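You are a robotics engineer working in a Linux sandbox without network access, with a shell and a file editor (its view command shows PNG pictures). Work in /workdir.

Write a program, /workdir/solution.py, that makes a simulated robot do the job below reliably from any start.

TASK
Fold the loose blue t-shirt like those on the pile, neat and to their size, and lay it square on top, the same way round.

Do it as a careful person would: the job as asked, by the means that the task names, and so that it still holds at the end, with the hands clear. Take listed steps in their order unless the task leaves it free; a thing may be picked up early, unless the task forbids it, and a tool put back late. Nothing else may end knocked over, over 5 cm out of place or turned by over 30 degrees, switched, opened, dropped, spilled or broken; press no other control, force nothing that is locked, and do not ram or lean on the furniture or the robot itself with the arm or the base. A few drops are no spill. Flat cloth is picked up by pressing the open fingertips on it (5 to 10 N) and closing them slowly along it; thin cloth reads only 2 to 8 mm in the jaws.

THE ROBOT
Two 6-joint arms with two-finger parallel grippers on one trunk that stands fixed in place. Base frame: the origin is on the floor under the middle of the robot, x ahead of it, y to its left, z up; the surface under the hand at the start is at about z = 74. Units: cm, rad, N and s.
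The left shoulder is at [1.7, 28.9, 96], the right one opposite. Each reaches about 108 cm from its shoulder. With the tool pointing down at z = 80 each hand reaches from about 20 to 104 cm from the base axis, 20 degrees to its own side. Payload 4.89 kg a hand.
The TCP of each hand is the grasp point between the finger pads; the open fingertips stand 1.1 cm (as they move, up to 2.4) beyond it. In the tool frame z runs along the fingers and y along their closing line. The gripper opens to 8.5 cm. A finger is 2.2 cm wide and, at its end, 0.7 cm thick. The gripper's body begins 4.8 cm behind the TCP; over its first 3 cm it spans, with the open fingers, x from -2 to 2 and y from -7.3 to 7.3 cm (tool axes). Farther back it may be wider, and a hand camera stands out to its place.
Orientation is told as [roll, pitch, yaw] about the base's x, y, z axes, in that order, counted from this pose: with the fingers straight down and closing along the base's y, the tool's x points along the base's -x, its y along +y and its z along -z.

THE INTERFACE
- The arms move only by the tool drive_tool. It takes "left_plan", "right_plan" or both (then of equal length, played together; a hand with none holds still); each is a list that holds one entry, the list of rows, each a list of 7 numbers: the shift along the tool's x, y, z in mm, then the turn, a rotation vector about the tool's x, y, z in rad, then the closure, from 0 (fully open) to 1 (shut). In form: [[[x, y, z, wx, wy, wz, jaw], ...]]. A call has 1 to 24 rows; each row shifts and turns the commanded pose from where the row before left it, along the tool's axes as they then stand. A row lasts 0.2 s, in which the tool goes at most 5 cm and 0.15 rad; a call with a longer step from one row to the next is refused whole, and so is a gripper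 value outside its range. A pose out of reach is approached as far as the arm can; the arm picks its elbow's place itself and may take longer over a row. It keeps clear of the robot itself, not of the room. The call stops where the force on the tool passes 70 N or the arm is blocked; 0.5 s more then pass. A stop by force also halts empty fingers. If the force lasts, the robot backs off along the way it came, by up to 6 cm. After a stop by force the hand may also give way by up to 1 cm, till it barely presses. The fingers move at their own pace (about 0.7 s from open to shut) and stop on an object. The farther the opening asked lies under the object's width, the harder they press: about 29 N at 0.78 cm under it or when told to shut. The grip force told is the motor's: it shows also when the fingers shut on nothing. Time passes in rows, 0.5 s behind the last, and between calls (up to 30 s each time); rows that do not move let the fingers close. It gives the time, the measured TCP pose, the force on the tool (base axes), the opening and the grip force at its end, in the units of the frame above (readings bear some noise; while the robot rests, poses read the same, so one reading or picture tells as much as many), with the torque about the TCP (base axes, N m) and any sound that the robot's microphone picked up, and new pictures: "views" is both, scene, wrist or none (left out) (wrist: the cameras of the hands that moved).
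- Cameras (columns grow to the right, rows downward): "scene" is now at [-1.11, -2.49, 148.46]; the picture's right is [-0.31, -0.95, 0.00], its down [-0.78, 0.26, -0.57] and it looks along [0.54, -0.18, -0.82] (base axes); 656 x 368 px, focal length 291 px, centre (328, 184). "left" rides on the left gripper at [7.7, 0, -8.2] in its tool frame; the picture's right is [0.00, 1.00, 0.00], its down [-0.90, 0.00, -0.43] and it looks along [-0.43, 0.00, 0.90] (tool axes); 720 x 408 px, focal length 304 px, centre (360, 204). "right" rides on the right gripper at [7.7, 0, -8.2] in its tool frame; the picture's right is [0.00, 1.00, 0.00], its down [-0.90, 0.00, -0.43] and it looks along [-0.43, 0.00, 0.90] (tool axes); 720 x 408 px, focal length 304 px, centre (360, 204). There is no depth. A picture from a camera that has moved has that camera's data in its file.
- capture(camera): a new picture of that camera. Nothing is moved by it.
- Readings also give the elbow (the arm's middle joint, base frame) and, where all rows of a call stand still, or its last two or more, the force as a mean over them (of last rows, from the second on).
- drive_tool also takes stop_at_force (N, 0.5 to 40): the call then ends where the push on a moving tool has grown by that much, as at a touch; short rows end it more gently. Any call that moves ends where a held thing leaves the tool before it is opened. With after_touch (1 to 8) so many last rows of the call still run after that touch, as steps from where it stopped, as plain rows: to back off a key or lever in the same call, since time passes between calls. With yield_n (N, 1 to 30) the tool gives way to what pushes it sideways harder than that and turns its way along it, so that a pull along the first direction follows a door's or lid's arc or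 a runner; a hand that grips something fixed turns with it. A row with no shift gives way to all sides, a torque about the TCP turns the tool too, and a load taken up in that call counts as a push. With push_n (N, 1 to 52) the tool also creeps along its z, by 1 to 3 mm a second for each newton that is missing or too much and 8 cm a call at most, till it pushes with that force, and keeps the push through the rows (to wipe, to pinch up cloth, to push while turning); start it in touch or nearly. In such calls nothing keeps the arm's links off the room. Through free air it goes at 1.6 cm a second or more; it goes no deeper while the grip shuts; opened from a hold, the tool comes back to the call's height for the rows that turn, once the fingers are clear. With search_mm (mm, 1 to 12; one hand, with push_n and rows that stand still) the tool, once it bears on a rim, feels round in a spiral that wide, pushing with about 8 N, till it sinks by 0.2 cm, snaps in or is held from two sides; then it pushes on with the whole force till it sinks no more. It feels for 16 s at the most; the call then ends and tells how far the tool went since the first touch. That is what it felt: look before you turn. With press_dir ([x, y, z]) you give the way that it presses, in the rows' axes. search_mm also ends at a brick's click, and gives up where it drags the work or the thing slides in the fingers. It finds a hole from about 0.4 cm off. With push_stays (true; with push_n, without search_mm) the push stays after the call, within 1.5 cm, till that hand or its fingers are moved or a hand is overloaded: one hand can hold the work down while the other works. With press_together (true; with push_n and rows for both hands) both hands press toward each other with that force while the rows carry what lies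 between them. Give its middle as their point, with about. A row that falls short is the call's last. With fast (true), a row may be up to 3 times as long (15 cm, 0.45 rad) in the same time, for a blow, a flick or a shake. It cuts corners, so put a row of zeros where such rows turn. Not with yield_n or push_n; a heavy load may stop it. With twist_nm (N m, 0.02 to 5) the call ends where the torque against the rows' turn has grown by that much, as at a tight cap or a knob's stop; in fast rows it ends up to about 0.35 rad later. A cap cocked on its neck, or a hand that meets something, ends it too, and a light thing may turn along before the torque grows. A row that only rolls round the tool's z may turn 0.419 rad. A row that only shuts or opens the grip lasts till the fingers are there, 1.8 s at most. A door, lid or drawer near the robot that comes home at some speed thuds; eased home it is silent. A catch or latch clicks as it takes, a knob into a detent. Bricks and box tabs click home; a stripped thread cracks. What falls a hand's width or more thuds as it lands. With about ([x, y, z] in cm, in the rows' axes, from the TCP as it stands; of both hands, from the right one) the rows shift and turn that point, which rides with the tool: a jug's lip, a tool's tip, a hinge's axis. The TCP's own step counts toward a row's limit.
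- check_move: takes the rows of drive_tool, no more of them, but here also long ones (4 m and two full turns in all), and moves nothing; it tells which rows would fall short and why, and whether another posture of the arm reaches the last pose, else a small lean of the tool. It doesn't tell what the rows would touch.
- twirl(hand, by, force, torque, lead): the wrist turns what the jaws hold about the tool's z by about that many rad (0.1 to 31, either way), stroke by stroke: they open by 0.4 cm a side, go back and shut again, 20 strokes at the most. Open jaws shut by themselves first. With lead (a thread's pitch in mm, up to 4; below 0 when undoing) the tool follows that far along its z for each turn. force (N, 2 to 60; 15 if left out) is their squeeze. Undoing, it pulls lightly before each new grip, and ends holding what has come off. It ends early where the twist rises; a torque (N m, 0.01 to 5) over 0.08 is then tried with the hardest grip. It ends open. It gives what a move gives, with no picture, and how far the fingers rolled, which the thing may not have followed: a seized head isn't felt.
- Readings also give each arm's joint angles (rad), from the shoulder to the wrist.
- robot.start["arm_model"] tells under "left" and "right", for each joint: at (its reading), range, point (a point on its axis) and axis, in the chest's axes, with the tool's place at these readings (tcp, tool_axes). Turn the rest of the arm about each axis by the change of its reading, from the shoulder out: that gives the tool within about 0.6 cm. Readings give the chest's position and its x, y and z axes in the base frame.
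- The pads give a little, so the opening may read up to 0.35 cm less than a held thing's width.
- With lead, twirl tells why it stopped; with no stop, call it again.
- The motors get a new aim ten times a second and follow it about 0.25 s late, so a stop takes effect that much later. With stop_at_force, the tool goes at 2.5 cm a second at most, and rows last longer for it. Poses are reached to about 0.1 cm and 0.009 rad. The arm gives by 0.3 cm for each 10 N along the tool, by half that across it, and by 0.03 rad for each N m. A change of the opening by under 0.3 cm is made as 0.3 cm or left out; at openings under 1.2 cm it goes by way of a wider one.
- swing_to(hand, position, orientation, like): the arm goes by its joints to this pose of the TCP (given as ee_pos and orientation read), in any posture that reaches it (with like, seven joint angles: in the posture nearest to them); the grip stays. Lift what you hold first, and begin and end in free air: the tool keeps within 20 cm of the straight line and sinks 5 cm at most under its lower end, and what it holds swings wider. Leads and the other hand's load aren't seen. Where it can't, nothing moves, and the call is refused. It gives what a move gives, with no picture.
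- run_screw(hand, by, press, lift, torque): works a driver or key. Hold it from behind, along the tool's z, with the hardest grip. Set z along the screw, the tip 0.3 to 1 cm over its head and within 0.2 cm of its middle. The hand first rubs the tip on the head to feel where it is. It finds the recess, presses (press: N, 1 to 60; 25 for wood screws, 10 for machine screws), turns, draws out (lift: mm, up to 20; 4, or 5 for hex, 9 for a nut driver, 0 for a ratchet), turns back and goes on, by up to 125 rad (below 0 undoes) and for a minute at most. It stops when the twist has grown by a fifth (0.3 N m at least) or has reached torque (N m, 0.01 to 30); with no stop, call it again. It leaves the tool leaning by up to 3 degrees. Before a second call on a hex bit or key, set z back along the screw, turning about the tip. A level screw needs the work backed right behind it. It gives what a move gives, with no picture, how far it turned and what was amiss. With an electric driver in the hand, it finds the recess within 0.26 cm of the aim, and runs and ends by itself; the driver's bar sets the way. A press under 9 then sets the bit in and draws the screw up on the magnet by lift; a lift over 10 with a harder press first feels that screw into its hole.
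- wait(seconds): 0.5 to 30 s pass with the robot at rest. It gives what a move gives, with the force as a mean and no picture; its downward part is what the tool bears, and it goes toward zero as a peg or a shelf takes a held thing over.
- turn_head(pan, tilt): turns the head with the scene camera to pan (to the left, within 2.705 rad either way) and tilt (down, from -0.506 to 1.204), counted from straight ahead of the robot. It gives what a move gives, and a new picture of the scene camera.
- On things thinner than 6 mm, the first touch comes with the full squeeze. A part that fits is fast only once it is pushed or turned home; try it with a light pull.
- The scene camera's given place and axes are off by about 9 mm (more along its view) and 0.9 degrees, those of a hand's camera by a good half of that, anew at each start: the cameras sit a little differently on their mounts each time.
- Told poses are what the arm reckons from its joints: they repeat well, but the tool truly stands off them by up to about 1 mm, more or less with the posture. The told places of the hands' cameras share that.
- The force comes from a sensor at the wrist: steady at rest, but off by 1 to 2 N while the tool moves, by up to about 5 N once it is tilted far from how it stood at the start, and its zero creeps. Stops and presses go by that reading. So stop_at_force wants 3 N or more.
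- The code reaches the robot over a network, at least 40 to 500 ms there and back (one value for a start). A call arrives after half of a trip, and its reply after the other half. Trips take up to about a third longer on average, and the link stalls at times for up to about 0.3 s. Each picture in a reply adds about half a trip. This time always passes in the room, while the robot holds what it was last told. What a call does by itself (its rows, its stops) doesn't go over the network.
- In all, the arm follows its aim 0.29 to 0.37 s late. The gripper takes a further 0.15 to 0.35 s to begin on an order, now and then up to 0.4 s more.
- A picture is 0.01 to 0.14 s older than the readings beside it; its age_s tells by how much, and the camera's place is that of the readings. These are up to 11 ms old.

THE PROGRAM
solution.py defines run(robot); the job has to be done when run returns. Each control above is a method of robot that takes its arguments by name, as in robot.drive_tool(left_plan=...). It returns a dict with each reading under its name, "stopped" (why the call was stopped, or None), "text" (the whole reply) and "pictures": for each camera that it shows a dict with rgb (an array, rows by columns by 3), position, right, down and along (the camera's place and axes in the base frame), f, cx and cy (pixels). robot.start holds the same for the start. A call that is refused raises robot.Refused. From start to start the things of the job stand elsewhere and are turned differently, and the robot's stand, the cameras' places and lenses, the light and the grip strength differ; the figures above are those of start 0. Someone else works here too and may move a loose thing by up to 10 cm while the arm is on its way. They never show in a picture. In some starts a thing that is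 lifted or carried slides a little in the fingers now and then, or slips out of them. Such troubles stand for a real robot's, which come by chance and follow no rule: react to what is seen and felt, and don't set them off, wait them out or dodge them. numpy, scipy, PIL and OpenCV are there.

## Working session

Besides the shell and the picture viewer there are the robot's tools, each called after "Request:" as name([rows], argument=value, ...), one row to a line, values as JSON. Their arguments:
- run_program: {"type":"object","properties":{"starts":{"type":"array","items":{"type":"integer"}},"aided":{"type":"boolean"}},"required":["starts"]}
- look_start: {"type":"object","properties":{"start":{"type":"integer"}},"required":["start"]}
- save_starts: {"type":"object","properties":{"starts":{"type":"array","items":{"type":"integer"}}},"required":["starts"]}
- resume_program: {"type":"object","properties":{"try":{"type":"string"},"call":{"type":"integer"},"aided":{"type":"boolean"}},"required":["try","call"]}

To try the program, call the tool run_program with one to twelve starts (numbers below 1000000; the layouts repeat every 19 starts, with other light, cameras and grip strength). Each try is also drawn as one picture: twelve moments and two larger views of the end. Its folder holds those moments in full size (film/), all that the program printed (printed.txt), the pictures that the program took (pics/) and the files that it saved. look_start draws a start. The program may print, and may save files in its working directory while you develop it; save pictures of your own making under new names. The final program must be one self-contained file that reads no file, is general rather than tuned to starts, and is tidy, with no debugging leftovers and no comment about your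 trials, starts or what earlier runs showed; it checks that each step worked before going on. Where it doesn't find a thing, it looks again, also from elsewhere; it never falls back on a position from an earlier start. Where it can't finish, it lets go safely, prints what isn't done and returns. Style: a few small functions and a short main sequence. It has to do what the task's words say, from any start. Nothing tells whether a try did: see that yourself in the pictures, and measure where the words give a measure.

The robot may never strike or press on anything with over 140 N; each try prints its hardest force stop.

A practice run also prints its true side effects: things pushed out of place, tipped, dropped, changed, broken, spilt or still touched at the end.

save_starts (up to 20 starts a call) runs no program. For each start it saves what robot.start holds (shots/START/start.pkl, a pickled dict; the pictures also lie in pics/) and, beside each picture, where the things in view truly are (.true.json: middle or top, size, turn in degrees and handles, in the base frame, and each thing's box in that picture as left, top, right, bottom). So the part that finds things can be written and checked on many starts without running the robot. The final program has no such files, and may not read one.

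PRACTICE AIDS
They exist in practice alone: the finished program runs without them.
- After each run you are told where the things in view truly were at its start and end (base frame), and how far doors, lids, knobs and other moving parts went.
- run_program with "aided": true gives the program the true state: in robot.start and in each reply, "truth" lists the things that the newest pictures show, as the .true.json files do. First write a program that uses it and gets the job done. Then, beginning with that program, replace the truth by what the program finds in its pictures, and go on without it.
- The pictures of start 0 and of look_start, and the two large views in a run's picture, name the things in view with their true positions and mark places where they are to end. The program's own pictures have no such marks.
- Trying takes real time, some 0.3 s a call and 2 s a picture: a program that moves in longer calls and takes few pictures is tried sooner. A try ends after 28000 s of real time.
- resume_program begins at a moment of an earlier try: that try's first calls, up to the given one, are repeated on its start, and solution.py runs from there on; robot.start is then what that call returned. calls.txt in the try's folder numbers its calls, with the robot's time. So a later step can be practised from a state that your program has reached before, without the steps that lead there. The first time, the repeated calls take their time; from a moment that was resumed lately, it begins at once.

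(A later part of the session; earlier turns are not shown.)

View /workdir/my/a.png

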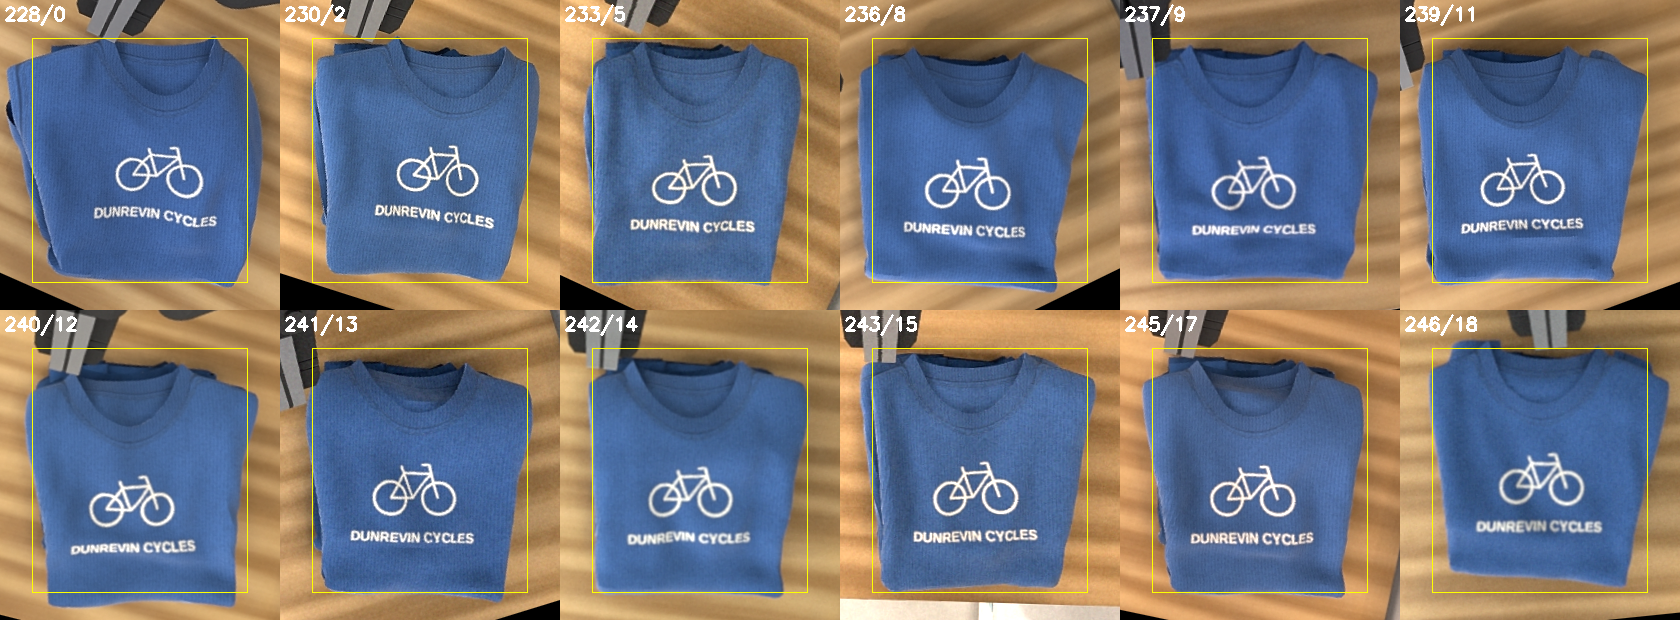

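```bash
cd /workdir/dev; grep -v "stops so far" ../runs/011_start243/log.txt | cut -c1-240 | sed -n 1,66p; grep -n -m1 -B4 "stops so far" ../runs/011_start243/log.txt | cut -c1-300; cat ../runs/011_start243/calls.txt | cut -c1-200 | head -24
```

```text
1 t=1.6/3  l p[ 48.    5.  110.4] o[ 0.01 -0.01  0.  ] F[1. 0. 0.] w0.00 | r p[ 45.  -42.  110.4] o[ 0.   -0.01  0.  ] F[-0. -0. -0.] w0.00
    TRUE shirt mid [59.43  0.07] yaw 23.5 top 74.8
    TRUE pile [38.8, -48.5, 77.1] 2.0
    search mid[59.   0.  74.2] yaw26.3 size[50.  56.2] open(1, -1) match0.00
    fit mid[59.55 -0.   74.2 ] yaw23.5 size[49.77 55.04] open(1, -1) match1.00
    search mid[ 39. -48.  77.] yaw-0.0 size[21.9 21.9] open() match0.00
2 t=3.8/6  l p[ 48.    5.  110.4] o[ 0. -0.  0.] F[0. 0. 0.] w0.00 | r p[ 47.9 -50.1 100.1] o[-0.    0.44 -0.01] F[ 1.  0. -1.] w0.00
    TRUE shirt mid [59.43  0.07] yaw 23.5 top 74.8
    TRUE pile [38.8, -48.5, 77.1] 2.0
3 t=5.3/9  l p[ 48.    5.  110.4] o[ 0. -0.  0.] F[0. 0. 0.] w0.00 | r p[ 48.  -38.   99.9] o[-0.01  0.44  0.  ] F[ 0.  0. -1.] w0.00
    TRUE shirt mid [59.43  0.07] yaw 23.5 top 74.8
    TRUE pile [38.8, -48.5, 77.1] 2.0
    search mid[ 39. -49.  77.] yaw-0.0 size[21.9 21.9] open() match0.00
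    fit mid[ 38.96 -48.52  77.  ] yaw-0.3 size[22.83 20.67] open() match0.95
    read_print mid[ 38.96 -48.52  77.3 ] yaw-0.3 size[22.83 20.67] open() match0.00
    fit mid[ 38.99 -48.49  77.3 ] yaw-0.3 size[22.69 20.54] open() match0.95
4 t=7.5/13  l p[ 48.    5.  110.4] o[ 0. -0.  0.] F[ 0. -0.  0.] w0.00 | r p[ 39.  -48.4  82.7] o[ 0.01  0.01 -0.  ] F[0. 0. 0.] w0.00
5 t=10.9/18  l p[ 48.    5.  110.4] o[ 0. -0.  0.] F[ 0. -0.  0.] w0.00 | r p[ 38.8 -48.3  80. ] o[0.01 0.   0.  ] F[-2.  2.  5.] w0.00
    > stopped in row 13 (right hand): the force on the tool passed its limit at 70 N (the readings are from after the stop); the commanded pose is now the measured one
6 t=12.7/22  l p[ 48.    5.  110.4] o[ 0. -0.  0.] F[-0.  0.  0.] w0.00 | r p[ 38.8 -48.4  98.1] o[ 0.  0. -0.] F[-0.  0. -0.] w0.00
    touch_top 77.58999999999999
    measure_pile mid[ 38.99 -48.49  77.59] yaw-0.3 size[22.69 20.54] open() match0.95
7 t=15.4/27  l p[74.2  6.3 96.4] o[0.   0.   0.41] F[ 0. -0. -0.] w0.00 | r p[ 43.2 -12.6  96.5] o[-0.    0.01  0.41] F[ 0. -0. -0.] w0.00
    TRUE shirt mid [59.43  0.07] yaw 23.5 top 74.8
    TRUE pile [38.8, -48.5, 77.1] 2.0
    search mid[60.   0.  74.2] yaw23.5 size[50.  56.2] open(1, -1) match0.00
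    fit mid[59.77  0.37 74.2 ] yaw23.6 size[49.89 55.53] open(1, -1) match1.00
    look_at_shirt mid[59.77  0.37 74.2 ] yaw23.6 size[49.89 55.53] open(1, -1) match1.00
8 t=17.9/32  l p[80.  -0.5 77.2] o[-0.01 -0.    0.41] F[-0. -0.  0.] w3.59 | r p[ 43.2 -16.   77.1] o[ 0.01 -0.    0.41] F[-0.  0.  0.] w3.59
    TRUE shirt mid [59.43  0.07] yaw 23.5 top 74.8
    TRUE pile [38.8, -48.5, 77.1] 2.0
    fit mid[59.45 -0.04 74.2 ] yaw24.2 size[49.89 55.53] open(1, -1) match1.00
9 t=26.0/142 push l p[80.  -0.6 76.6] o[-0.01 -0.    0.41] F[-2.  1.  8.] w0.39 | r p[ 43.2 -16.   76.6] o[ 0.   -0.01  0.41] F[1. 1. 7.] w0.47
10 t=29.4/191  l p[75.1 10.6 97. ] o[ 0.   -0.    0.42] F[-1. -1. -0.] w0.39 | r p[37.7 -6.3 97.1] o[ 0.33 -0.23  0.37] F[ 1. -0. -0.] w0.44
11 t=33.4/246  l p[82.3 -5.9 77.4] o[-0.    0.    0.41] F[-0.  0.  0.] w0.39 | r p[ 45.3 -21.8  77.4] o[ 0.   -0.01  0.41] F[0. 1. 0.] w0.44
12 t=35.1/264  l p[82.3 -5.9 77.4] o[-0.    0.    0.41] F[0. 0. 0.] w2.52 | r p[ 45.3 -21.8  77.4] o[ 0.   -0.01  0.41] F[ 0.  0. -0.] w2.52
13 t=36.7/273  l p[83.1 -7.6 86.4] o[-0.07 -0.04  0.42] F[ 0. -1.  0.] w2.47 | r p[ 45.8 -24.   86.3] o[ 0.12 -0.09  0.41] F[ 0. -0. -0.] w2.52
14 t=38.5/277  l p[76.4  2.2 96.4] o[-0.   -0.01  0.41] F[ 0. -1.  1.] w2.47 | r p[ 45.5 -16.8  96.5] o[ 0.   -0.    0.41] F[-0. -0. -1.] w2.52
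    TRUE shirt mid [60.52 -2.9 ] yaw 14.4 top 76.0
    TRUE pile [38.8, -48.5, 77.1] 2.0
    search mid[62.   -7.   74.55] yaw23.6 size[50.   38.37] open(1,) match0.00
    fit mid[61.57 -5.91 74.55] yaw23.4 size[49.8  36.11] open(1,) match1.00
    look_at_shirt mid[61.57 -5.91 74.55] yaw23.4 size[49.8  36.11] open(1,) match1.00
15 t=41.1/283  l p[74.6  9.3 77.2] o[0.   0.   0.41] F[0. 0. 0.] w3.59 | r p[38.1 -6.8 77.2] o[ 0.   -0.    0.41] F[-0.  0. -0.] w3.64
    TRUE shirt mid [60.52 -2.9 ] yaw 14.4 top 76.0
    TRUE pile [38.8, -48.5, 77.1] 2.0
    fit mid[61.61 -6.09 74.55] yaw23.2 size[49.8  36.11] open(1,) match1.00
16 t=50.4/412 push l p[74.6  9.2 76.6] o[-0.    0.01  0.41] F[-1. -0.  7.] w0.47 | r p[38.1 -6.8 76.6] o[0.   0.   0.41] F[-1. -1.  8.] w0.57
17 t=54.2/453  l p[81.5 -6.6 95.7] o[-0.08 -0.06  0.41] F[-1. -1.  0.] w0.44 | r p[ 44.6 -23.9  95.6] o[ 0.29 -0.21  0.38] F[ 0.  0. -1.] w0.31
18 t=58.1/491  l p[74.5 10.2 77.4] o[-0.    0.01  0.41] F[-0. -0.  1.] w0.44 | r p[37.5 -5.9 77.6] o[ 0.01 -0.01  0.41] F[ 1. -0.  1.] w0.31
19 t=60.0/509  l p[74.5 10.2 77.3] o[-0.    0.01  0.41] F[0. 0. 1.] w2.52 | r p[37.5 -5.9 77.6] o[ 0.01 -0.01  0.41] F[ 0. -0.  0.] w2.52
20 t=61.8/518  l p[73.6 12.2 86.5] o[ 0.   -0.01  0.41] F[ 0. -0. -0.] w2.52 | r p[36.5 -4.6 86.3] o[ 0.12 -0.09  0.4 ] F[-0. -0. -0.] w2.52
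21 t=63.7/521  l p[76.2  0.5 96.4] o[-0.    0.    0.41] F[ 0. -0. -0.] w2.52 | r p[ 45.2 -18.4  96.3] o[0.   0.   0.41] F[ 0. -0. -0.] w2.52
    TRUE shirt mid [61.02 -4.27] yaw 23.0 top 76.4
    TRUE pile [38.8, -48.5, 77.1] 2.0
    search mid[61.  -5.  74.9] yaw23.4 size[50.   20.54] open() match0.00
    fit mid[60.8  -4.43 74.9 ] yaw22.9 size[48.97 17.91] open() match1.00
    look_at_shirt mid[60.8  -4.43 74.9 ] yaw22.9 size[48.97 17.91] open() match1.00
22 t=67.3/525  l p[54.2 11.4 90.2] o[ 0.    0.   -1.17] F[0. 0. 0.] w2.52 | r p[ 67.4 -20.1  90.5] o[0.01 0.   1.97] F[ 0.  0. -1.] w2.52
23 t=69.1/531  l p[58.   2.1 77.2] o[ 0.    0.   -1.17] F[0. 0. 0.] w5.04 | r p[ 63.6 -10.9  77.1] o[-0.01  0.    1.97] F[ 0.  0. -0.] w4.99
    TRUE shirt mid [61.02 -4.27] yaw 23.0 top 76.4
    TRUE pile [38.8, -48.5, 77.1] 2.0
    fit mid[60.75 -4.31 74.9 ] yaw22.9 size[48.97 17.91] open() match0.99
24 t=79.0/659 push l p[58.1  2.  76.8] o[ 0.   -0.01 -1.18] F[ 0. -2.  7.] w0.83 | r p[ 63.6 -10.9  76.8] o[-0.01 -0.    1.97] F[1. 1. 7.] w0.75
25 t=83.9/720  l p[ 76.4  10.  105. ] o[-0.01  0.01 -1.17] F[ 0. -1. -1.] w0.83 | r p[ 82.   -3.3 105. ] o[-0.05 -0.    1.97] F[-0. -0. -0.] w0.73
26 t=89.4/784  l p[ 51.9 -40.4 105.2] o[ 0.02 -0.44 -1.58] F[ 0. -2.  1.] w0.81 | r p[ 51.7 -55.4 105.3] o[0.   0.16 1.56] F[ 0.  1. -0.] w0.68
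15-    read_print mid[ 38.96 -48.52  77.3 ] yaw-0.3 size[22.83 20.67] open() match0.00
16-    fit mid[ 38.99 -48.49  77.3 ] yaw-0.3 size[22.69 20.54] open() match0.95
17-4 t=7.5/13  l p[ 48.    5.  110.4] o[ 0. -0.  0.] F[ 0. -0.  0.] w0.00 | r p[ 39.  -48.4  82.7] o[ 0.01  0.01 -0.  ] F[0. 0. 0.] w0.00
18-5 t=10.9/18  l p[ 48.    5.  110.4] o[ 0. -0.  0.] F[ 0. -0.  0.] w0.00 | r p[ 38.8 -48.3  80. ] o[0.01 0.   0.  ] F[-2.  2.  5.] w0.00
19:    > stops so far: 1, the hardest at 70 N
1 1.6 s drive_tool
2 3.8 s drive_tool
3 5.3 s drive_tool
4 7.5 s drive_tool
5 10.9 s drive_tool
6 12.7 s drive_tool
7 15.4 s drive_tool
8 17.9 s drive_tool
9 26.0 s drive_tool
10 29.4 s drive_tool
11 33.4 s drive_tool
12 35.1 s drive_tool
13 36.7 s drive_tool
14 38.5 s drive_tool
15 41.1 s drive_tool
16 50.4 s drive_tool
17 54.2 s drive_tool
18 58.1 s drive_tool
19 60.0 s drive_tool
20 61.8 s drive_tool
21 63.7 s drive_tool
22 67.3 s drive_tool
23 69.1 s drive_tool
24 79.0 s drive_tool
```

```bash
cd /workdir/dev; cat ov.py; cat strips.py; cat util.py
```

```text
import glob,pickle,sys
from main import *
from util import loadpic,project,ortho,save
np.set_printoptions(precision=2,suppress=True,linewidth=200)
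def pics(run,n): return [loadpic(f[:-4]) for f in sorted(glob.glob(f'/workdir/runs/{run}/pics/{n:03d}_*.png'))]
def overlay(p,shapes,z=None,w=560):
    im=p['rgb'].copy(); im=np.clip(im*(120/im.mean()),0,255).astype(np.uint8)
    for s,c in zip(shapes,[(255,255,0),(255,0,255),(0,255,0)]):
        o=s.outline; X=np.vstack([np.linspace(a,b,30) for a,b in zip(o,np.roll(o,-1,0))]); X=X[(X-p['position'])@p['along']>1]
        for q in project(p,X):
            if abs(q).max()<2000: cv2.circle(im,tuple(np.int32(q)),1,c,-1)
    for q in project(p,p['position']+edge_rays(p)): cv2.circle(im,tuple(np.int32(q)),1,(255,0,0),-1)
    return cv2.resize(im,(w,w*408//720),interpolation=cv2.INTER_AREA)
def sheet(ims,n):
    while len(ims)%n: ims.append(ims[0]*0)
    save('a',np.vstack([np.hstack(ims[i:i+n]) for i in range(0,len(ims),n)]))
def events(run): return [(k,Shape(**v) if isinstance(k,str) else v) for k,v in pickle.load(open(f'/workdir/runs/{run}/truth.pkl','rb'))]

def looks(run):
    fs=sorted(glob.glob(f'/workdir/runs/{run}/pics/*[lr][ei][fg]*.png')); G={}
    for f in fs: G.setdefault(f.split('/')[-1][:3],[]).append(f[:-4])
    return [[loadpic(f) for f in G[k]] for k in sorted(G)][1:]
from ov import *
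from util import grid
def strip(run,res=.11):
    E=events(run); L=looks(run)
    i=[i for i,(k,v) in enumerate(E) if k=='look_at_shirt' and not v.open_sides][0]; sh=E[i][1]
    T=[v for k,v in E[:i] if not isinstance(k,str) and v['name']=='blue t-shirt'][-1]
    O=[P for P in L if len(P)==2 and 100<P[1]['position'][2]<108 and P[1]['right'][:2]@sh.axes[1][:2]>0.9]
    P=min(O,key=lambda P:-fit(sh,P).match)
    a,b=[ortho(p,sh.middle,sh.yaw,75,(-27,27),(-13,13),res) for p in P]
    a,b=[np.clip(x*(150/np.median(x[...,2][x[...,2]>x[...,0]+15])),0,255).astype(np.uint8) for x in (a,b)]
    n=int(29/res); im=np.vstack([a[:n],b[n:]]); im=grid(im,(-27,27),(-13,13),res,10)
    loc=lambda p:((np.array(p)-sh.middle)@sh.axes.T)
    for p in T['own_corners'][:2]+[T['neck']]:
        q=loc(p); cv2.circle(im,(int((13-q[1])/res),int((27-q[0])/res)),3,(255,0,0),-1)
    print(run,sh.size,'neck',loc(T['neck']),'hem own',[loc(p)[1].round(1) for p in T['own_corners'][:2]],'corners',[loc(p)[1].round(1) for p in T['corners']])
    return im
if __name__=='__main__': sheet([strip(f'{sys.argv[1]}_start{s}') for s in sys.argv[2:]],len(sys.argv)-2)
import numpy as np, cv2, json, pickle
def loadpic(path):
    p=json.load(open(path+'.json'))
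    p={k:(np.array(v) if isinstance(v,list) else v) for k,v in p.items()}
    p['rgb']=cv2.imread(path+'.png')[:,:,::-1].copy()
    return p
def project(p,X):
    d=np.asarray(X,float)-p['position']
    z=d@p['along']
    return np.stack([p['cx']+p['f']*(d@p['right'])/z,p['cy']+p['f']*(d@p['down'])/z],-1)
def ortho(p,o,yaw,z,ur,vr,res=0.1):
    u=np.array([np.cos(yaw),np.sin(yaw)]); v=np.array([-u[1],u[0]])
    U,V=np.meshgrid(np.arange(ur[1],ur[0],-res),np.arange(vr[1],vr[0],-res),indexing='ij')
    X=np.dstack([o[0]+U*u[0]+V*v[0],o[1]+U*u[1]+V*v[1],np.full(U.shape,z)])
    px=project(p,X).astype(np.float32)
    return cv2.remap(p['rgb'],px[...,0]-.5,px[...,1]-.5,cv2.INTER_LINEAR)
def grid(im,ur,vr,res=0.1,step=5):
    im=im.copy()
    ov=im.copy()
    for a in range(int(np.ceil(ur[0]/step))*step,int(ur[1])+1,step):
        r=int(round((ur[1]-a)/res)); cv2.line(ov,(0,r),(im.shape[1],r),(255,255,255),1); cv2.putText(im,str(a),(2,r-2),0,.4,(255,255,0),1);cv2.putText(ov,str(a),(2,r-2),0,.4,(255,255,0),1)
    for a in range(int(np.ceil(vr[0]/step))*step,int(vr[1])+1,step):
        c=int(round((vr[1]-a)/res)); cv2.line(ov,(c,0),(c,im.shape[0]),(255,255,255),1); cv2.putText(im,str(a),(c+2,12),0,.4,(255,255,0),1);cv2.putText(ov,str(a),(c+2,12),0,.4,(255,255,0),1)
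    return cv2.addWeighted(im,.8,ov,.2,0)
def save(n,im): cv2.imwrite('/workdir/my/'+n+'.png',np.ascontiguousarray(im[:,:,::-1]))
```

```bash
cd /workdir/runs; for d in 010_* 011_*; do echo $d $(grep -m1 -B1 "stopped in row" $d/log.txt | sed -E 's/.*\| r//' | cut -c1-150 | tr '\n' ' ') $(grep -m1 read_print $d/log.txt | cut -c15-45) $(grep -m1 touch_top $d/log.txt| cut -c1-22); done
```

```text
010_start210 p[ 40.5 -46.9 80.4] o[ 0. -0. 0.] F[-0. 0. -0.] w0.00 > stopped in row 9 (right hand): the force on the tool changed by as much as was asked; the commanded pose now lies on the row's line, as far alon mid[ 40.42 -46.84 77.2 ] yaw- touch_top 78.05
010_start212 p[ 53.2 -49.7 80.5] o[0. 0. 0.01] F[0. 1. 0.] w0.00 > stopped in row 10 (right hand): the force on the tool changed by as much as was asked; the commanded pose now lies on the row's line, as far alo mid[ 53.18 -49.59 77.3 ] yaw- touch_top 78.11
010_start213 p[ 49.6 -44.9 80.2] o[-0. 0. 0.] F[-1. 0. 3.] w0.00 > stopped in row 13 (right hand): the force on the tool changed by as much as was asked; the commanded pose now lies on the row's line, as far alo mid[ 49.5 -44.96 77.7 ] yaw3 touch_top 77.77
010_start214 p[ 50.8 -39.6 80.4] o[ 0. -0. -0.] F[1. 0. 1.] w0.00 > stopped in row 13 (right hand): the force on the tool changed by as much as was asked; the commanded pose now lies on the row's line, as far alo mid[ 50.67 -39.64 78.1 ] yaw2 touch_top 78.03
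010_start215 p[ 45. -46.6 80. ] o[ 0. 0. -0.] F[-2. 0. 7.] w0.00 > stopped in row 16 (right hand): the force on the tool changed by as much as was asked; the commanded pose now lies on the row's line, as far alo mid[ 45.02 -46.77 78.2 ] yaw- touch_top 77.64
010_start216 p[ 43.5 -47.7 80.5] o[-0. -0. 0.01] F[ 0. -0. 1.] w0.00 > stopped in row 8 (right hand): the force on the tool changed by as much as was asked; the commanded pose now lies on the row's line, as far alon mid[ 43.42 -47.64 76.8 ] yaw- touch_top 78.1
010_start217 p[ 52.6 -43.4 80.5] o[0. 0.01 0. ] F[-0. 0. -0.] w0.00 > stopped in row 8 (right hand): the force on the tool changed by as much as was asked; the commanded pose now lies on the row's line, as far alon mid[ 52.64 -43.42 76.8 ] yaw- touch_top 78.13
010_start219 p[ 41. -40. 80.5] o[ 0.01 0. -0.01] F[0. 1. 1.] w0.00 > stopped in row 11 (right hand): the force on the tool changed by as much as was asked; the commanded pose now lies on the row's line, as far alo mid[ 40.89 -40.21 77.6 ] yaw- touch_top 78.08999
010_start223 p[ 58.5 -39.7 80.4] o[0. 0. 0.01] F[-0. -0. 0.] w0.00 > stopped in row 9 (right hand): the force on the tool changed by as much as was asked; the commanded pose now lies on the row's line, as far alon mid[ 58.53 -39.67 76.8 ] yaw3 touch_top 78.0
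010_start224 p[ 39.4 -48.3 80.5] o[0. 0. 0.] F[-0. -0. 0.] w0.00 > stopped in row 7 (right hand): the force on the tool changed by as much as was asked; the commanded pose now lies on the row's line, as far alon mid[ 39.46 -48.31 76.5 ] yaw- touch_top 78.08999
010_start225 p[ 40.1 -46.2 80.2] o[ 0. 0. -0.] F[-3. 2. 5.] w0.00 > stopped in row 13 (right hand): the force on the tool changed by as much as was asked; the commanded pose now lies on the row's line, as far alo mid[ 40.04 -46.23 77.3 ] yaw0 touch_top 77.75
010_start226 p[ 45.9 -53.6 80.5] o[0. 0. 0.] F[0. 1. 0.] w0.00 > stopped in row 6 (right hand): the force on the tool changed by as much as was asked; the commanded pose now lies on the row's line, as far alon mid[ 46. -53.64 76.2 ] yaw1 touch_top 78.1
011_start228 p[ 45.2 -52.5 80.5] o[ 0. 0. -0.] F[-0. 0. -0.] w0.00 > stopped in row 7 (right hand): the force on the tool changed by as much as was asked; the commanded pose now lies on the row's line, as far alon mid[ 45.38 -52.6 76.4 ] yaw2 touch_top 78.1
011_start230 p[ 42.2 -43.6 80.1] o[ 0. 0. -0.] F[-1. 0. 5.] w0.00 > stopped in row 16 (right hand): the force on the tool changed by as much as was asked; the commanded pose now lies on the row's line, as far alo mid[ 42.07 -43.82 78.3 ] yaw1 touch_top 77.67999
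011_start233 p[ 50.2 -38.8 80.4] o[ 0.01 0. -0. ] F[-0. -0. -0.] w0.00 > stopped in row 10 (right hand): the force on the tool changed by as much as was asked; the commanded pose now lies on the row's line, as far alo mid[ 50.22 -38.97 77.6 ] yaw2 touch_top 78.03999
011_start236 p[ 52.9 -42.5 80.5] o[ 0. 0. -0.] F[ 0. -0. 0.] w0.00 > stopped in row 10 (right hand): the force on the tool changed by as much as was asked; the commanded pose now lies on the row's line, as far alo mid[ 52.8 -42.64 77.6 ] yaw- touch_top 78.1
011_start237 p[ 53. -40.9 80.4] o[-0. 0. 0.] F[ 0. -0. 1.] w0.00 > stopped in row 5 (right hand): the force on the tool changed by as much as was asked; the commanded pose now lies on the row's line, as far alon mid[ 53.1 -40.78 75.9 ] yaw- touch_top 78.05
011_start239 p[ 59.9 -35.6 80.5] o[-0.01 0. -0.01] F[0. 0. 0.] w0.00 > stopped in row 9 (right hand): the force on the tool changed by as much as was asked; the commanded pose now lies on the row's line, as far alon mid[ 59.82 -35.5 76.9 ] yaw- touch_top 78.07
011_start240 p[ 47.9 -60.3 80.5] o[ 0.01 -0. -0. ] F[-0. -0. 0.] w0.00 > stopped in row 8 (right hand): the force on the tool changed by as much as was asked; the commanded pose now lies on the row's line, as far alon mid[ 47.89 -60.32 76.9 ] yaw1 touch_top 78.07
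011_start241 p[ 49.1 -50.7 80.5] o[0. 0. 0.] F[0. 0. 0.] w0.00 > stopped in row 10 (right hand): the force on the tool changed by as much as was asked; the commanded pose now lies on the row's line, as far alo mid[ 48.98 -50.7 77.4 ] yaw- touch_top 78.07
011_start242 p[ 58.2 -40.4 80.4] o[ 0. 0. -0.] F[-0. 0. 1.] w0.00 > stopped in row 9 (right hand): the force on the tool changed by as much as was asked; the commanded pose now lies on the row's line, as far alon mid[ 58.21 -40.48 77. ] yaw3 touch_top 78.03999
011_start243 > stops so far: 1, the hardest at 70 N > stopped in row 13 (right hand): the force on the tool passed its limit at 70 N (the readings are from after the stop); the commanded pose is now mid[ 38.96 -48.52 77.3 ] yaw- touch_top 77.58999
011_start245 p[ 45.1 -53. 80.5] o[ 0.01 0. -0. ] F[-1. 0. -1.] w0.00 > stopped in row 10 (right hand): the force on the tool changed by as much as was asked; the commanded pose now lies on the row's line, as far alo mid[ 45.07 -53.17 77.6 ] yaw1 touch_top 78.11
011_start246 p[ 48. -50.4 80.5] o[ 0. -0. -0.] F[ 1. -0. 0.] w0.00 > stopped in row 11 (right hand): the force on the tool changed by as much as was asked; the commanded pose now lies on the row's line, as far alo mid[ 47.82 -50.55 77.9 ] yaw- touch_top 78.11999
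```

```bash
cd /workdir/dev; python strips.py 011 228 230 233 246 240 243
```

```text
011_start228 [49.22 19.02] neck [23.84 -0.73] hem own [np.float64(2.4), np.float64(-2.2)] corners [np.float64(9.2), np.float64(-9.5), np.float64(-9.9), np.float64(9.4)]
011_start230 [48.27 18.65] neck [24.   -2.54] hem own [np.float64(2.4), np.float64(-0.5)] corners [np.float64(8.9), np.float64(-9.0), np.float64(-10.7), np.float64(7.6)]
011_start233 [48.89 17.98] neck [23.54 -0.19] hem own [np.float64(3.2), np.float64(-1.2)] corners [np.float64(-10.0), np.float64(-8.6), np.float64(9.1), np.float64(8.8)]
011_start246 [48.68 18.47] neck [22.84  0.03] hem own [np.float64(2.3), np.float64(-1.6)] corners [np.float64(9.0), np.float64(-9.3), np.float64(-9.0), np.float64(9.2)]
011_start240 [49.71 18.54] neck [23.33  0.53] hem own [np.float64(1.3), np.float64(-2.1)] corners [np.float64(9.6), np.float64(-9.2), np.float64(-8.9), np.float64(9.5)]
011_start243 [48.97 17.91] neck [23.17  0.12] hem own [np.float64(2.3), np.float64(-2.3)] corners [np.float64(9.0), np.float64(-8.8), np.float64(-8.9), np.float64(9.5)]
```

View /workdir/my/a.png

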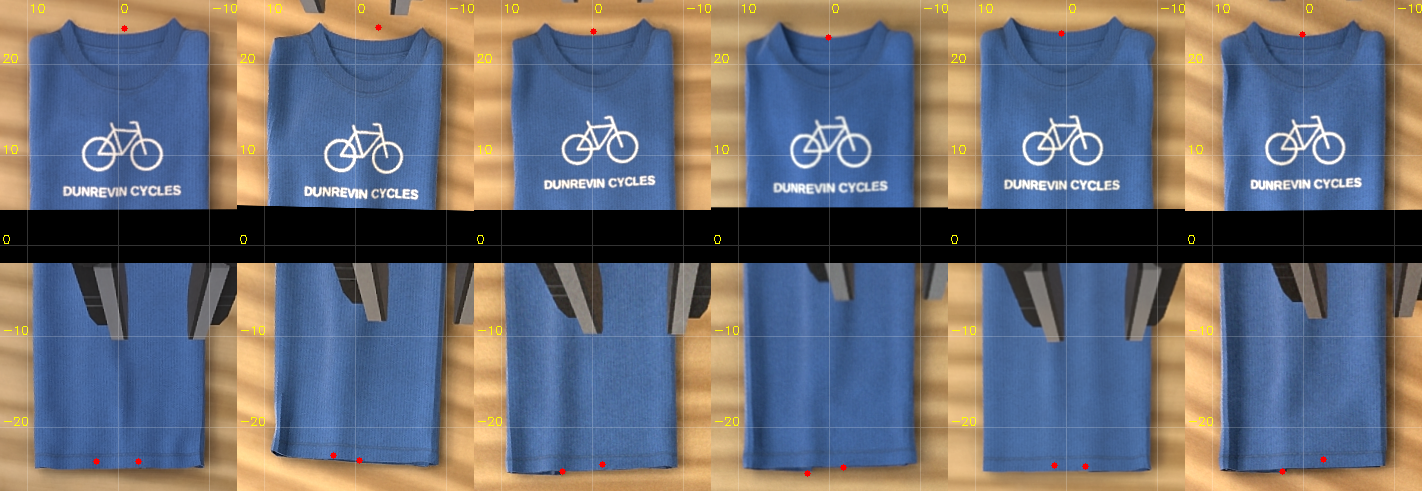

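View /workdir/runs/011_start228/film.png

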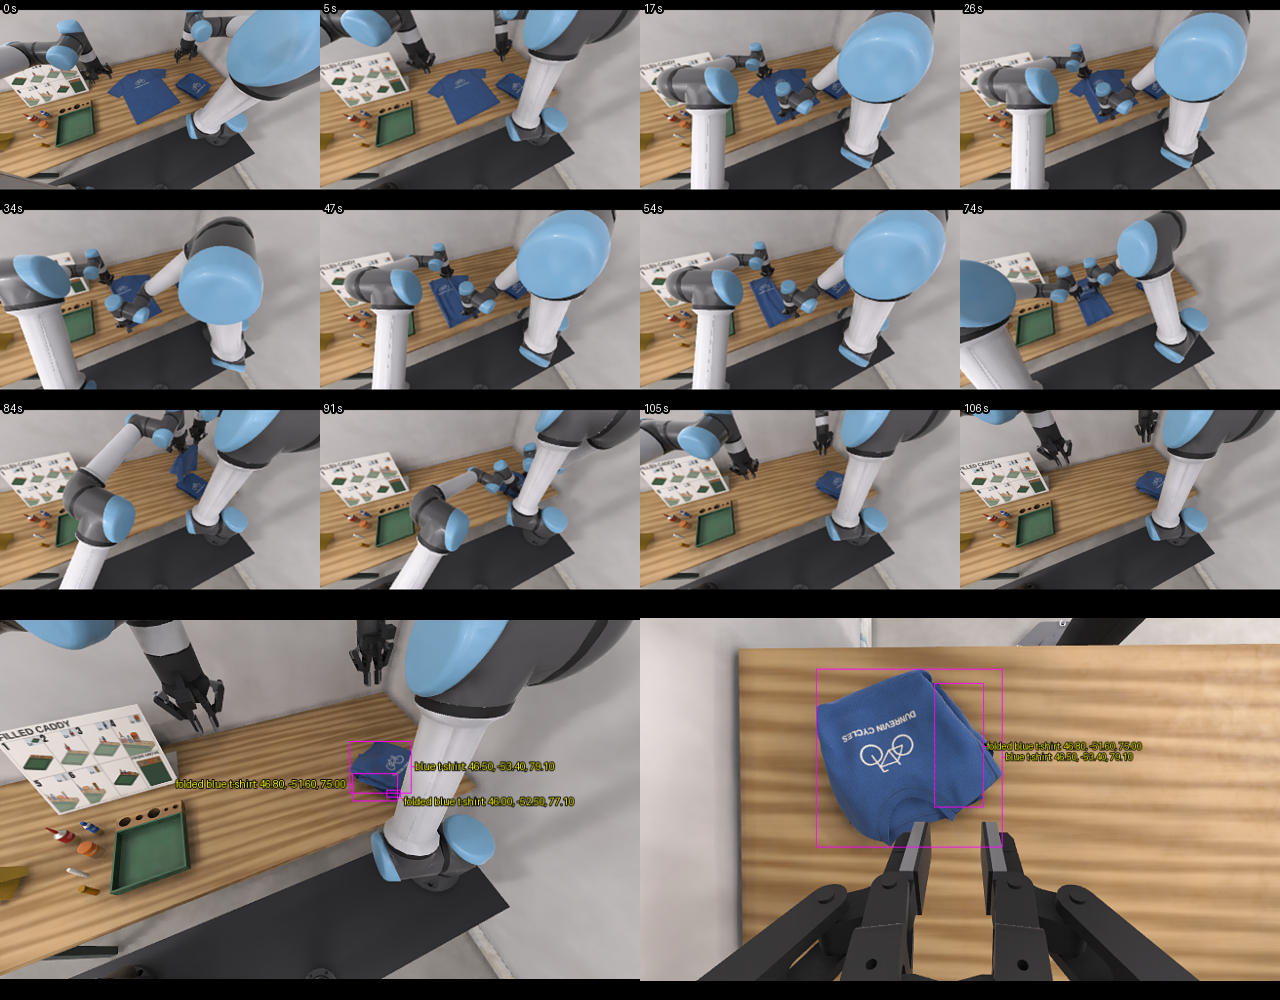

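```bash
cd /workdir/runs; cut -c1-200 011_start228/log.txt | grep -v "TRUE pile" | tail -52; echo; cut -c1-200 011_start230/log.txt | grep -v "TRUE pile" | sed -n 18,70p
```

```text
8 t=16.6/23  l p[74.3 -2.5 77.2] o[0.   0.   0.14] F[0. 0. 1.] w3.60 | r p[34.5 -8.5 77. ] o[0.   0.   0.14] F[ 0. -0.  1.] w3.60
    TRUE shirt mid [ 58.12 -13.76] yaw 8.0 top 74.7
    fit mid[ 57.78 -13.74  74.2 ] yaw8.0 size[50.45 56.6 ] open(1, -1) match1.00
9 t=25.9/143 push l p[74.3 -2.5 76.6] o[-0.   -0.01  0.14] F[0. 1. 7.] w0.41 | r p[34.6 -8.4 76.7] o[0.   0.   0.14] F[-0. -1.  6.] w0.48
10 t=29.2/186  l p[ 76.1 -14.1  97. ] o[-0.08 -0.07  0.14] F[-2.  0.  0.] w0.36 | r p[ 35.5 -21.4  97. ] o[ 0.37 -0.14  0.12] F[ 1.  0. -0.] w0.43
11 t=33.7/243  l p[72.7 12.1 77.4] o[-0.   -0.    0.14] F[-1. -1.  0.] w0.36 | r p[32.   6.  77.4] o[-0.   -0.01  0.14] F[ 1. -1.  1.] w0.48
12 t=35.3/261  l p[72.7 12.1 77.4] o[-0.   -0.    0.14] F[ 0. -0. -0.] w2.48 | r p[32.   6.  77.4] o[ 0.   -0.01  0.14] F[ 0. -1.  0.] w2.48
13 t=37.0/272  l p[72.2 14.2 86.3] o[0.   0.   0.14] F[0. 0. 0.] w2.48 | r p[31.6  7.6 86.4] o[ 0.14 -0.06  0.14] F[-0.  0.  0.] w2.48
14 t=38.9/276  l p[71.5  2.1 96.4] o[ 0.   -0.    0.14] F[-0.  1.  0.] w2.48 | r p[36.6 -7.9 96.4] o[0.01 0.   0.14] F[-1.  0.  0.] w2.48
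    TRUE shirt mid [56.38 -1.81] yaw 19.1 top 76.7
    search mid[55.    2.   74.55] yaw8.2 size[50.   38.34] open(-1,) match0.00
    fit mid[55.1   1.64 74.55] yaw8.9 size[50.06 36.83] open(-1,) match0.96
    look_at_shirt mid[55.1   1.64 74.55] yaw8.9 size[50.06 36.83] open(-1,) match0.96
15 t=41.3/283  l p[74.3 -4.2 77.1] o[ 0.   -0.    0.15] F[ 0. -0.  1.] w3.56 | r p[ 34.7 -10.2  77.1] o[-0.01  0.    0.16] F[-0.  0.  1.] w3.56
    TRUE shirt mid [56.38 -1.81] yaw 19.1 top 76.7
    fit mid[55.28  1.83 74.55] yaw9.0 size[50.06 36.83] open(-1,) match1.00
16 t=46.8/350 push l p[74.4 -4.3 76.6] o[0.   0.   0.15] F[-2.  2.  8.] w0.36 | r p[ 34.7 -10.1  76.7] o[ 0.   -0.    0.16] F[-0. -1.  6.] w0.41
17 t=50.3/403  l p[71.7 13.1 95.7] o[-0.   -0.    0.16] F[-1.  0.  0.] w0.36 | r p[31.5  6.4 95.7] o[ 0.34 -0.13  0.13] F[ 0. -0.  0.] w0.36
18 t=54.1/454  l p[74.6 -5.  77.5] o[0.   0.   0.15] F[-0.  1.  1.] w0.36 | r p[ 34.6 -11.   77.4] o[ 0.01 -0.    0.16] F[1. 0. 1.] w0.36
19 t=55.6/470  l p[74.6 -5.  77.5] o[0.   0.   0.15] F[-0.  0.  1.] w2.48 | r p[ 34.6 -11.1  77.4] o[ 0.01 -0.    0.16] F[0. 0. 0.] w2.48
20 t=57.4/480  l p[75.  -7.2 86.4] o[0.   0.   0.15] F[0. 0. 0.] w2.48 | r p[ 34.7 -13.4  86.3] o[ 0.14 -0.05  0.15] F[ 0. -0. -0.] w2.48
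21 t=59.0/483  l p[70.9  4.3 96.3] o[-0.01  0.    0.15] F[0. 0. 0.] w2.48 | r p[36.1 -6.3 96.4] o[ 0.   -0.    0.15] F[-1.  0.  0.] w2.48
    TRUE shirt mid [56.08  0.15] yaw 7.6 top 76.4
    search mid[56.   0.  74.9] yaw8.9 size[50.   20.48] open() match0.00
    fit mid[55.22  0.36 74.9 ] yaw8.6 size[49.22 19.02] open() match0.95
    look_at_shirt mid[55.22  0.36 74.9 ] yaw8.6 size[49.22 19.02] open() match0.95
22 t=62.5/486  l p[52.6 17.6 90.5] o[ 0.    0.01 -1.42] F[ 1. -1.  0.] w2.48 | r p[ 57.9 -17.   90.5] o[-0.    0.    1.72] F[0. 0. 0.] w2.48
23 t=64.3/493  l p[54.1  7.8 77.2] o[-0.    0.   -1.42] F[-1.  0.  2.] w4.96 | r p[56.3 -7.2 77.1] o[0.   0.   1.72] F[-1.  0.  1.] w4.96
    TRUE shirt mid [56.08  0.15] yaw 7.6 top 76.4
    fit mid[55.29 -0.1  74.9 ] yaw8.2 size[49.22 19.02] open() match1.00
24 t=74.0/689 push l p[54.1  7.8 76.8] o[ 0.   -0.   -1.42] F[ 1. -0.  7.] w0.69 | r p[56.4 -7.2 76.9] o[-0.01 -0.    1.72] F[1. 1. 7.] w0.80
25 t=78.7/755  l p[ 73.9  11.1 105. ] o[-0.01  0.   -1.43] F[-0. -0. -0.] w0.52 | r p[ 76.2  -4.2 105. ] o[0.01 0.   1.73] F[-0.  1. -0.] w0.76
26 t=83.9/814  l p[ 54.1 -39.7 105.7] o[ 0.   -0.41 -1.18] F[-0.  0.  1.] w0.52 | r p[ 60.  -54.5 106. ] o[-0.    0.15  1.96] F[0. 1. 0.] w0.76
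    TRUE shirt mid [ 56.85 -48.91] yaw 8.3 top 105.6
    search mid[ 47.  -52.   78.1] yaw22.7 size[22.85 20.48] open() match0.94
    fit mid[ 47.25 -53.12  78.1 ] yaw21.1 size[22.85 20.48] open() match0.64
27 t=86.1/835  l p[ 56.  -40.1 105.6] o[ 0.01 -0.48 -1.2 ] F[-1. -0.  1.] w0.52 | r p[ 62.  -55.4 105.9] o[0.   0.15 1.95] F[-1.  1. -0.] w0.76
    TRUE shirt mid [ 59.22 -49.41] yaw 9.0 top 105.6
    search mid[ 49.  -53.   78.1] yaw25.7 size[22.85 20.48] open() match0.64
    fit mid[ 47.53 -52.62  78.1 ] yaw19.6 size[22.85 20.48] open() match0.63
28 t=90.9/905  l p[ 35.4 -48.5  81.6] o[-0.53 -0.39 -1.1 ] F[4. 2. 4.] w0.52 | r p[ 40.8 -63.4  81.7] o[0.35 0.14 1.96] F[2. 1. 4.] w0.71
29 t=92.9/935  l p[ 35.4 -48.5  81.5] o[-0.53 -0.39 -1.09] F[1. 0. 5.] w2.60 | r p[ 40.8 -63.4  81.7] o[0.35 0.14 1.96] F[-0.  0.  2.] w2.56
30 t=94.6/948  l p[ 34.4 -48.7  90.2] o[-0.53 -0.38 -1.1 ] F[1. 1. 1.] w2.52 | r p[ 39.9 -63.9  90.5] o[0.35 0.15 1.96] F[-0.  0. -0.] w2.52
    lay_on_pile mid[ 47.25 -53.12  78.1 ] yaw21.1 size[22.85 20.48] open() match0.64
31 t=98.0/951  l p[ 48.1   4.9 106.6] o[ 0.   -0.   -0.01] F[-0.  0.  0.] w0.00 | r p[ 39.9 -63.9  90.5] o[0.35 0.15 1.96] F[-1.  0.  0.] w2.52
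32 t=101.6/954  l p[ 48.1   4.9 106.6] o[ 0.   -0.   -0.01] F[-0. -0.  1.] w0.00 | r p[ 56.2 -55.1 103.1] o[-0.    0.44  0.  ] F[-1.  0. -0.] w0.00
    TRUE shirt mid [ 56.08 -51.02] yaw 22.4 top 81.7
33 t=103.0/956  l p[ 48.1   4.9 106.6] o[ 0.01 -0.   -0.01] F[-1.  1.  0.] w0.00 | r p[ 56.3 -43.1 103.1] o[-0.    0.44  0.  ] F[-0.  0.  0.] w0.00
    TRUE shirt mid [ 56.08 -51.02] yaw 22.4 top 81.7
    fit mid[ 45.79 -52.76  80.1 ] yaw23.0 size[23.05 23.28] open() match0.76
34 t=104.9/957  l p[ 48.1   4.9 106.6] o[ 0.   -0.   -0.01] F[-0.  0.  1.] w2.48 | r p[ 56.3 -43.1 103.2] o[-0.    0.44  0.  ] F[-0. -0.  0.] w2.48
35 t=106.2/958  l p[ 48.2   4.9 115.6] o[ 0.   -0.   -0.01] F[-1.  0.  1.] w2.48 | r p[ 56.2 -43.2 112.1] o[ 0.    0.44 -0.  ] F[-0.  0.  0.] w2.48

    touch_top 77.67999999999999
    measure_pile mid[ 42.22 -43.67  77.68] yaw14.5 size[22.31 20.  ] open() match0.96
7 t=17.8/25  l p[74.7  7.6 96.4] o[0.   0.   0.25] F[ 0. -1.  0.] w0.00 | r p[41.1 -6.1 96.5] o[-0.    0.01  0.25] F[ 0. -1. -0.] w0.00
    TRUE shirt mid [59.33  2.52] yaw 14.3 top 74.8
    search mid[59.   3.  74.2] yaw14.3 size[50.  56.2] open(1, -1) match0.00
    fit mid[58.53  2.67 74.2 ] yaw15.0 size[48.86 57.26] open(1, -1) match0.92
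    look_at_shirt mid[58.53  2.67 74.2 ] yaw15.0 size[48.86 57.26] open(1, -1) match0.92
8 t=20.4/30  l p[77.8 -1.  77. ] o[0.01 0.   0.26] F[ 1.  1. -0.] w3.60 | r p[ 39.9 -10.8  77. ] o[ 0.   -0.    0.27] F[ 0. -0.  0.] w3.60
    TRUE shirt mid [59.33  2.52] yaw 14.3 top 74.8
    fit mid[58.44  2.82 74.2 ] yaw15.0 size[48.86 57.26] open(1, -1) match1.00
9 t=28.3/130 push l p[77.8 -1.  76.6] o[-0.01 -0.    0.26] F[ 1. -0.  7.] w0.40 | r p[ 39.9 -10.7  76.6] o[-0.   -0.01  0.26] F[ 2. -0.  5.] w0.48
10 t=31.7/200  l p[74.9 10.6 96.9] o[0.   0.01 0.26] F[-0. -0. -1.] w0.40 | r p[36.4 -0.3 97. ] o[ 0.35 -0.17  0.23] F[ 1.  1. -1.] w0.44
11 t=35.8/279  l p[79.6 -6.6 77.4] o[ 0.   -0.    0.26] F[ 0. -0. -0.] w0.40 | r p[ 41.2 -16.6  77.4] o[ 0.   -0.    0.27] F[0. 0. 1.] w0.44
12 t=37.6/299  l p[79.6 -6.6 77.4] o[ 0.   -0.    0.26] F[ 0. -0. -0.] w2.48 | r p[ 41.2 -16.6  77.4] o[ 0.   -0.    0.27] F[ 0. -0.  0.] w2.44
13 t=39.4/311  l p[80.  -8.7 86.4] o[-0.01 -0.    0.26] F[ 1. -0. -0.] w2.48 | r p[ 41.5 -19.   86.4] o[ 0.13 -0.07  0.25] F[ 0.  1. -0.] w2.44
14 t=41.2/314  l p[75.3  2.  96.4] o[-0.01 -0.01  0.26] F[ 0.  0. -1.] w2.48 | r p[ 41.7 -12.2  96.4] o[0.   0.   0.26] F[ 0. -0.  0.] w2.44
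    TRUE shirt mid [59.93  0.02] yaw 3.1 top 75.9
    search mid[61.   -4.   74.55] yaw15.0 size[50.  38.1] open(1,) match0.00
    fit mid[59.97 -2.93 74.55] yaw15.1 size[48.66 36.01] open(1,) match0.93
    look_at_shirt mid[59.97 -2.93 74.55] yaw15.1 size[48.66 36.01] open(1,) match0.93
15 t=43.9/321  l p[74.6 10.  77.1] o[0.01 0.   0.26] F[ 0.  0. -0.] w3.60 | r p[37.3 -0.5 77.1] o[0.   0.   0.26] F[ 0.  0. -0.] w3.64
    TRUE shirt mid [59.93  0.02] yaw 3.1 top 75.9
    fit mid[59.95 -3.07 74.55] yaw14.2 size[48.66 36.01] open(1,) match1.00
16 t=52.8/435 push l p[74.7  9.9 76.6] o[0.   0.01 0.26] F[-1.  1.  8.] w0.52 | r p[37.3 -0.6 76.6] o[ 0.   -0.01  0.26] F[ 1. -0.  8.] w0.40
17 t=56.7/473  l p[79.4 -7.  95.7] o[-0.03 -0.03  0.26] F[ 0.  0. -1.] w0.52 | r p[ 41.4 -18.4  95.7] o[ 0.32 -0.16  0.24] F[ 0.  2. -1.] w0.40
18 t=60.7/507  l p[74.7 11.  77.4] o[0.   0.   0.26] F[-0. -1. -0.] w0.52 | r p[36.7  0.3 77.4] o[ 0.   -0.    0.27] F[ 1. -0.  0.] w0.40
19 t=62.4/522  l p[74.7 11.  77.4] o[0.   0.   0.26] F[ 0. -1. -0.] w2.52 | r p[36.7  0.3 77.4] o[ 0.   -0.    0.27] F[ 0. -0. -0.] w2.48
20 t=64.4/529  l p[74.2 12.8 86.4] o[-0.   -0.    0.26] F[ 1. -0. -0.] w2.52 | r p[36.   1.9 86.4] o[ 0.14 -0.07  0.26] F[ 0.  1. -0.] w2.48
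21 t=66.3/531  l p[75.4  1.2 96.4] o[ 0.   -0.    0.26] F[ 0. -0. -1.] w2.52 | r p[ 42.  -13.   96.4] o[0.   0.   0.27] F[ 0. -0. -0.] w2.48
    TRUE shirt mid [60.34 -1.46] yaw 12.2 top 76.5
    search mid[59.  -1.  74.9] yaw15.1 size[50. 20.] open() match0.00
    fit mid[59.06 -0.96 74.9 ] yaw16.4 size[48.27 18.65] open() match0.94
    look_at_shirt mid[59.06 -0.96 74.9 ] yaw16.4 size[48.27 18.65] open() match0.94
22 t=70.2/535  l p[54.1 15.8 90.4] o[ 0.    0.   -1.28] F[ 0.  0. -1.] w2.52 | r p[ 64.  -17.7  90.4] o[0.01 0.   1.86] F[ 0. -0.  0.] w2.48
23 t=72.2/541  l p[56.9  6.1 77.1] o[-0.   -0.   -1.28] F[ 1. -1.  1.] w5.00 | r p[61.2 -8.1 77.2] o[-0.    0.01  1.86] F[-0. -0.  1.] w5.00
    TRUE shirt mid [60.37 -1.46] yaw 12.2 top 76.5
    fit mid[59.08 -1.03 74.9 ] yaw15.7 size[48.27 18.65] open() match0.98
24 t=80.7/653 push l p[57.   6.1 76.8] o[-0.   -0.01 -1.28] F[ 1. -2.  8.] w0.80 | r p[61.2 -8.  76.8] o[-0.01  0.    1.86] F[1. 1. 7.] w0.72
25 t=85.7/722  l p[ 76.2  11.9 105. ] o[-0.    0.01 -1.28] F[ 0. -0. -0.] w0.72 | r p[ 80.5  -2.7 105. ] o[-0.02 -0.    1.86] F[ 0. -0.  0.] w0.68
26 t=90.9/781  l p[ 52.1 -32.1 105.3] o[ 0.   -0.4  -1.32] F[ 1. -2. -2.] w0.72 | r p[ 56.2 -47.6 105.5] o[0.   0.14 1.82] F[0. 1. 0.] w0.68
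    TRUE shirt mid [ 55.31 -41.65] yaw -21.1 top 105.7
    search mid[ 44.   -43.    77.68] yaw19.1 size[22.31 20.  ] open() match0.96
    fit mid[ 43.3  -42.88  77.68] yaw14.5 size[22.31 20.  ] open() match0.69
27 t=96.2/849  l p[ 31.4 -37.6  81.4] o[-0.53 -0.39 -1.22] F[ 3. -1.  8.] w0.68 | r p[ 35.2 -53.1  81.5] o[0.34 0.15 1.85] F[6. 2. 9.] w0.68
28 t=98.9/892  l p[ 31.4 -37.6  81.6] o[-0.52 -0.39 -1.22] F[-2. -2.  1.] w2.52 | r p[ 35.2 -53.1  81.7] o[0.34 0.15 1.85] F[-0. -0.  2.] w2.48
29 t=101.0/911  l p[ 30.  -38.   89.3] o[-0.53 -0.38 -1.21] F[-1. -1. -1.] w2.48 | r p[ 33.8 -53.4  89.7] o[0.37 0.15 1.85] F[ 0. -2. -2.] w2.44
    lay_on_pile mid[ 42.22 -43.67  77.68] yaw14.5 size[22.31 20.  ] open() match0.96
30 t=104.3/914  l p[ 48.1   5.  106.4] o[-0.  0.  0.] F[ 0. -1.  0.] w0.00 | r p[ 33.8 -53.4  89.7] o[0.37 0.15 1.85] F[ 1. -1. -2.] w2.44
31 t=107.9/919  l p[ 48.1   4.9 106.4] o[0. 0. 0.] F[ 1. -0. -1.] w0.00 | r p[ 51.3 -45.7 102.6] o[ 0.    0.44 -0.01] F[ 0. -0. -3.] w0.00
    TRUE shirt mid [ 52.41 -42.71] yaw -45.0 top 81.6
32 t=109.6/921  l p[ 48.1   4.9 106.4] o[0. 0. 0.] F[ 1. -1. -0.] w0.00 | r p[ 51.1 -33.7 102.7] o[0.   0.44 0.  ] F[ 1. -1. -2.] w0.00
    TRUE shirt mid [ 52.41 -42.71] yaw -45.0 top 81.6
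    fit mid[ 41.74 -44.69  79.68] yaw16.5 size[23.74 22.57] open() match0.90
```

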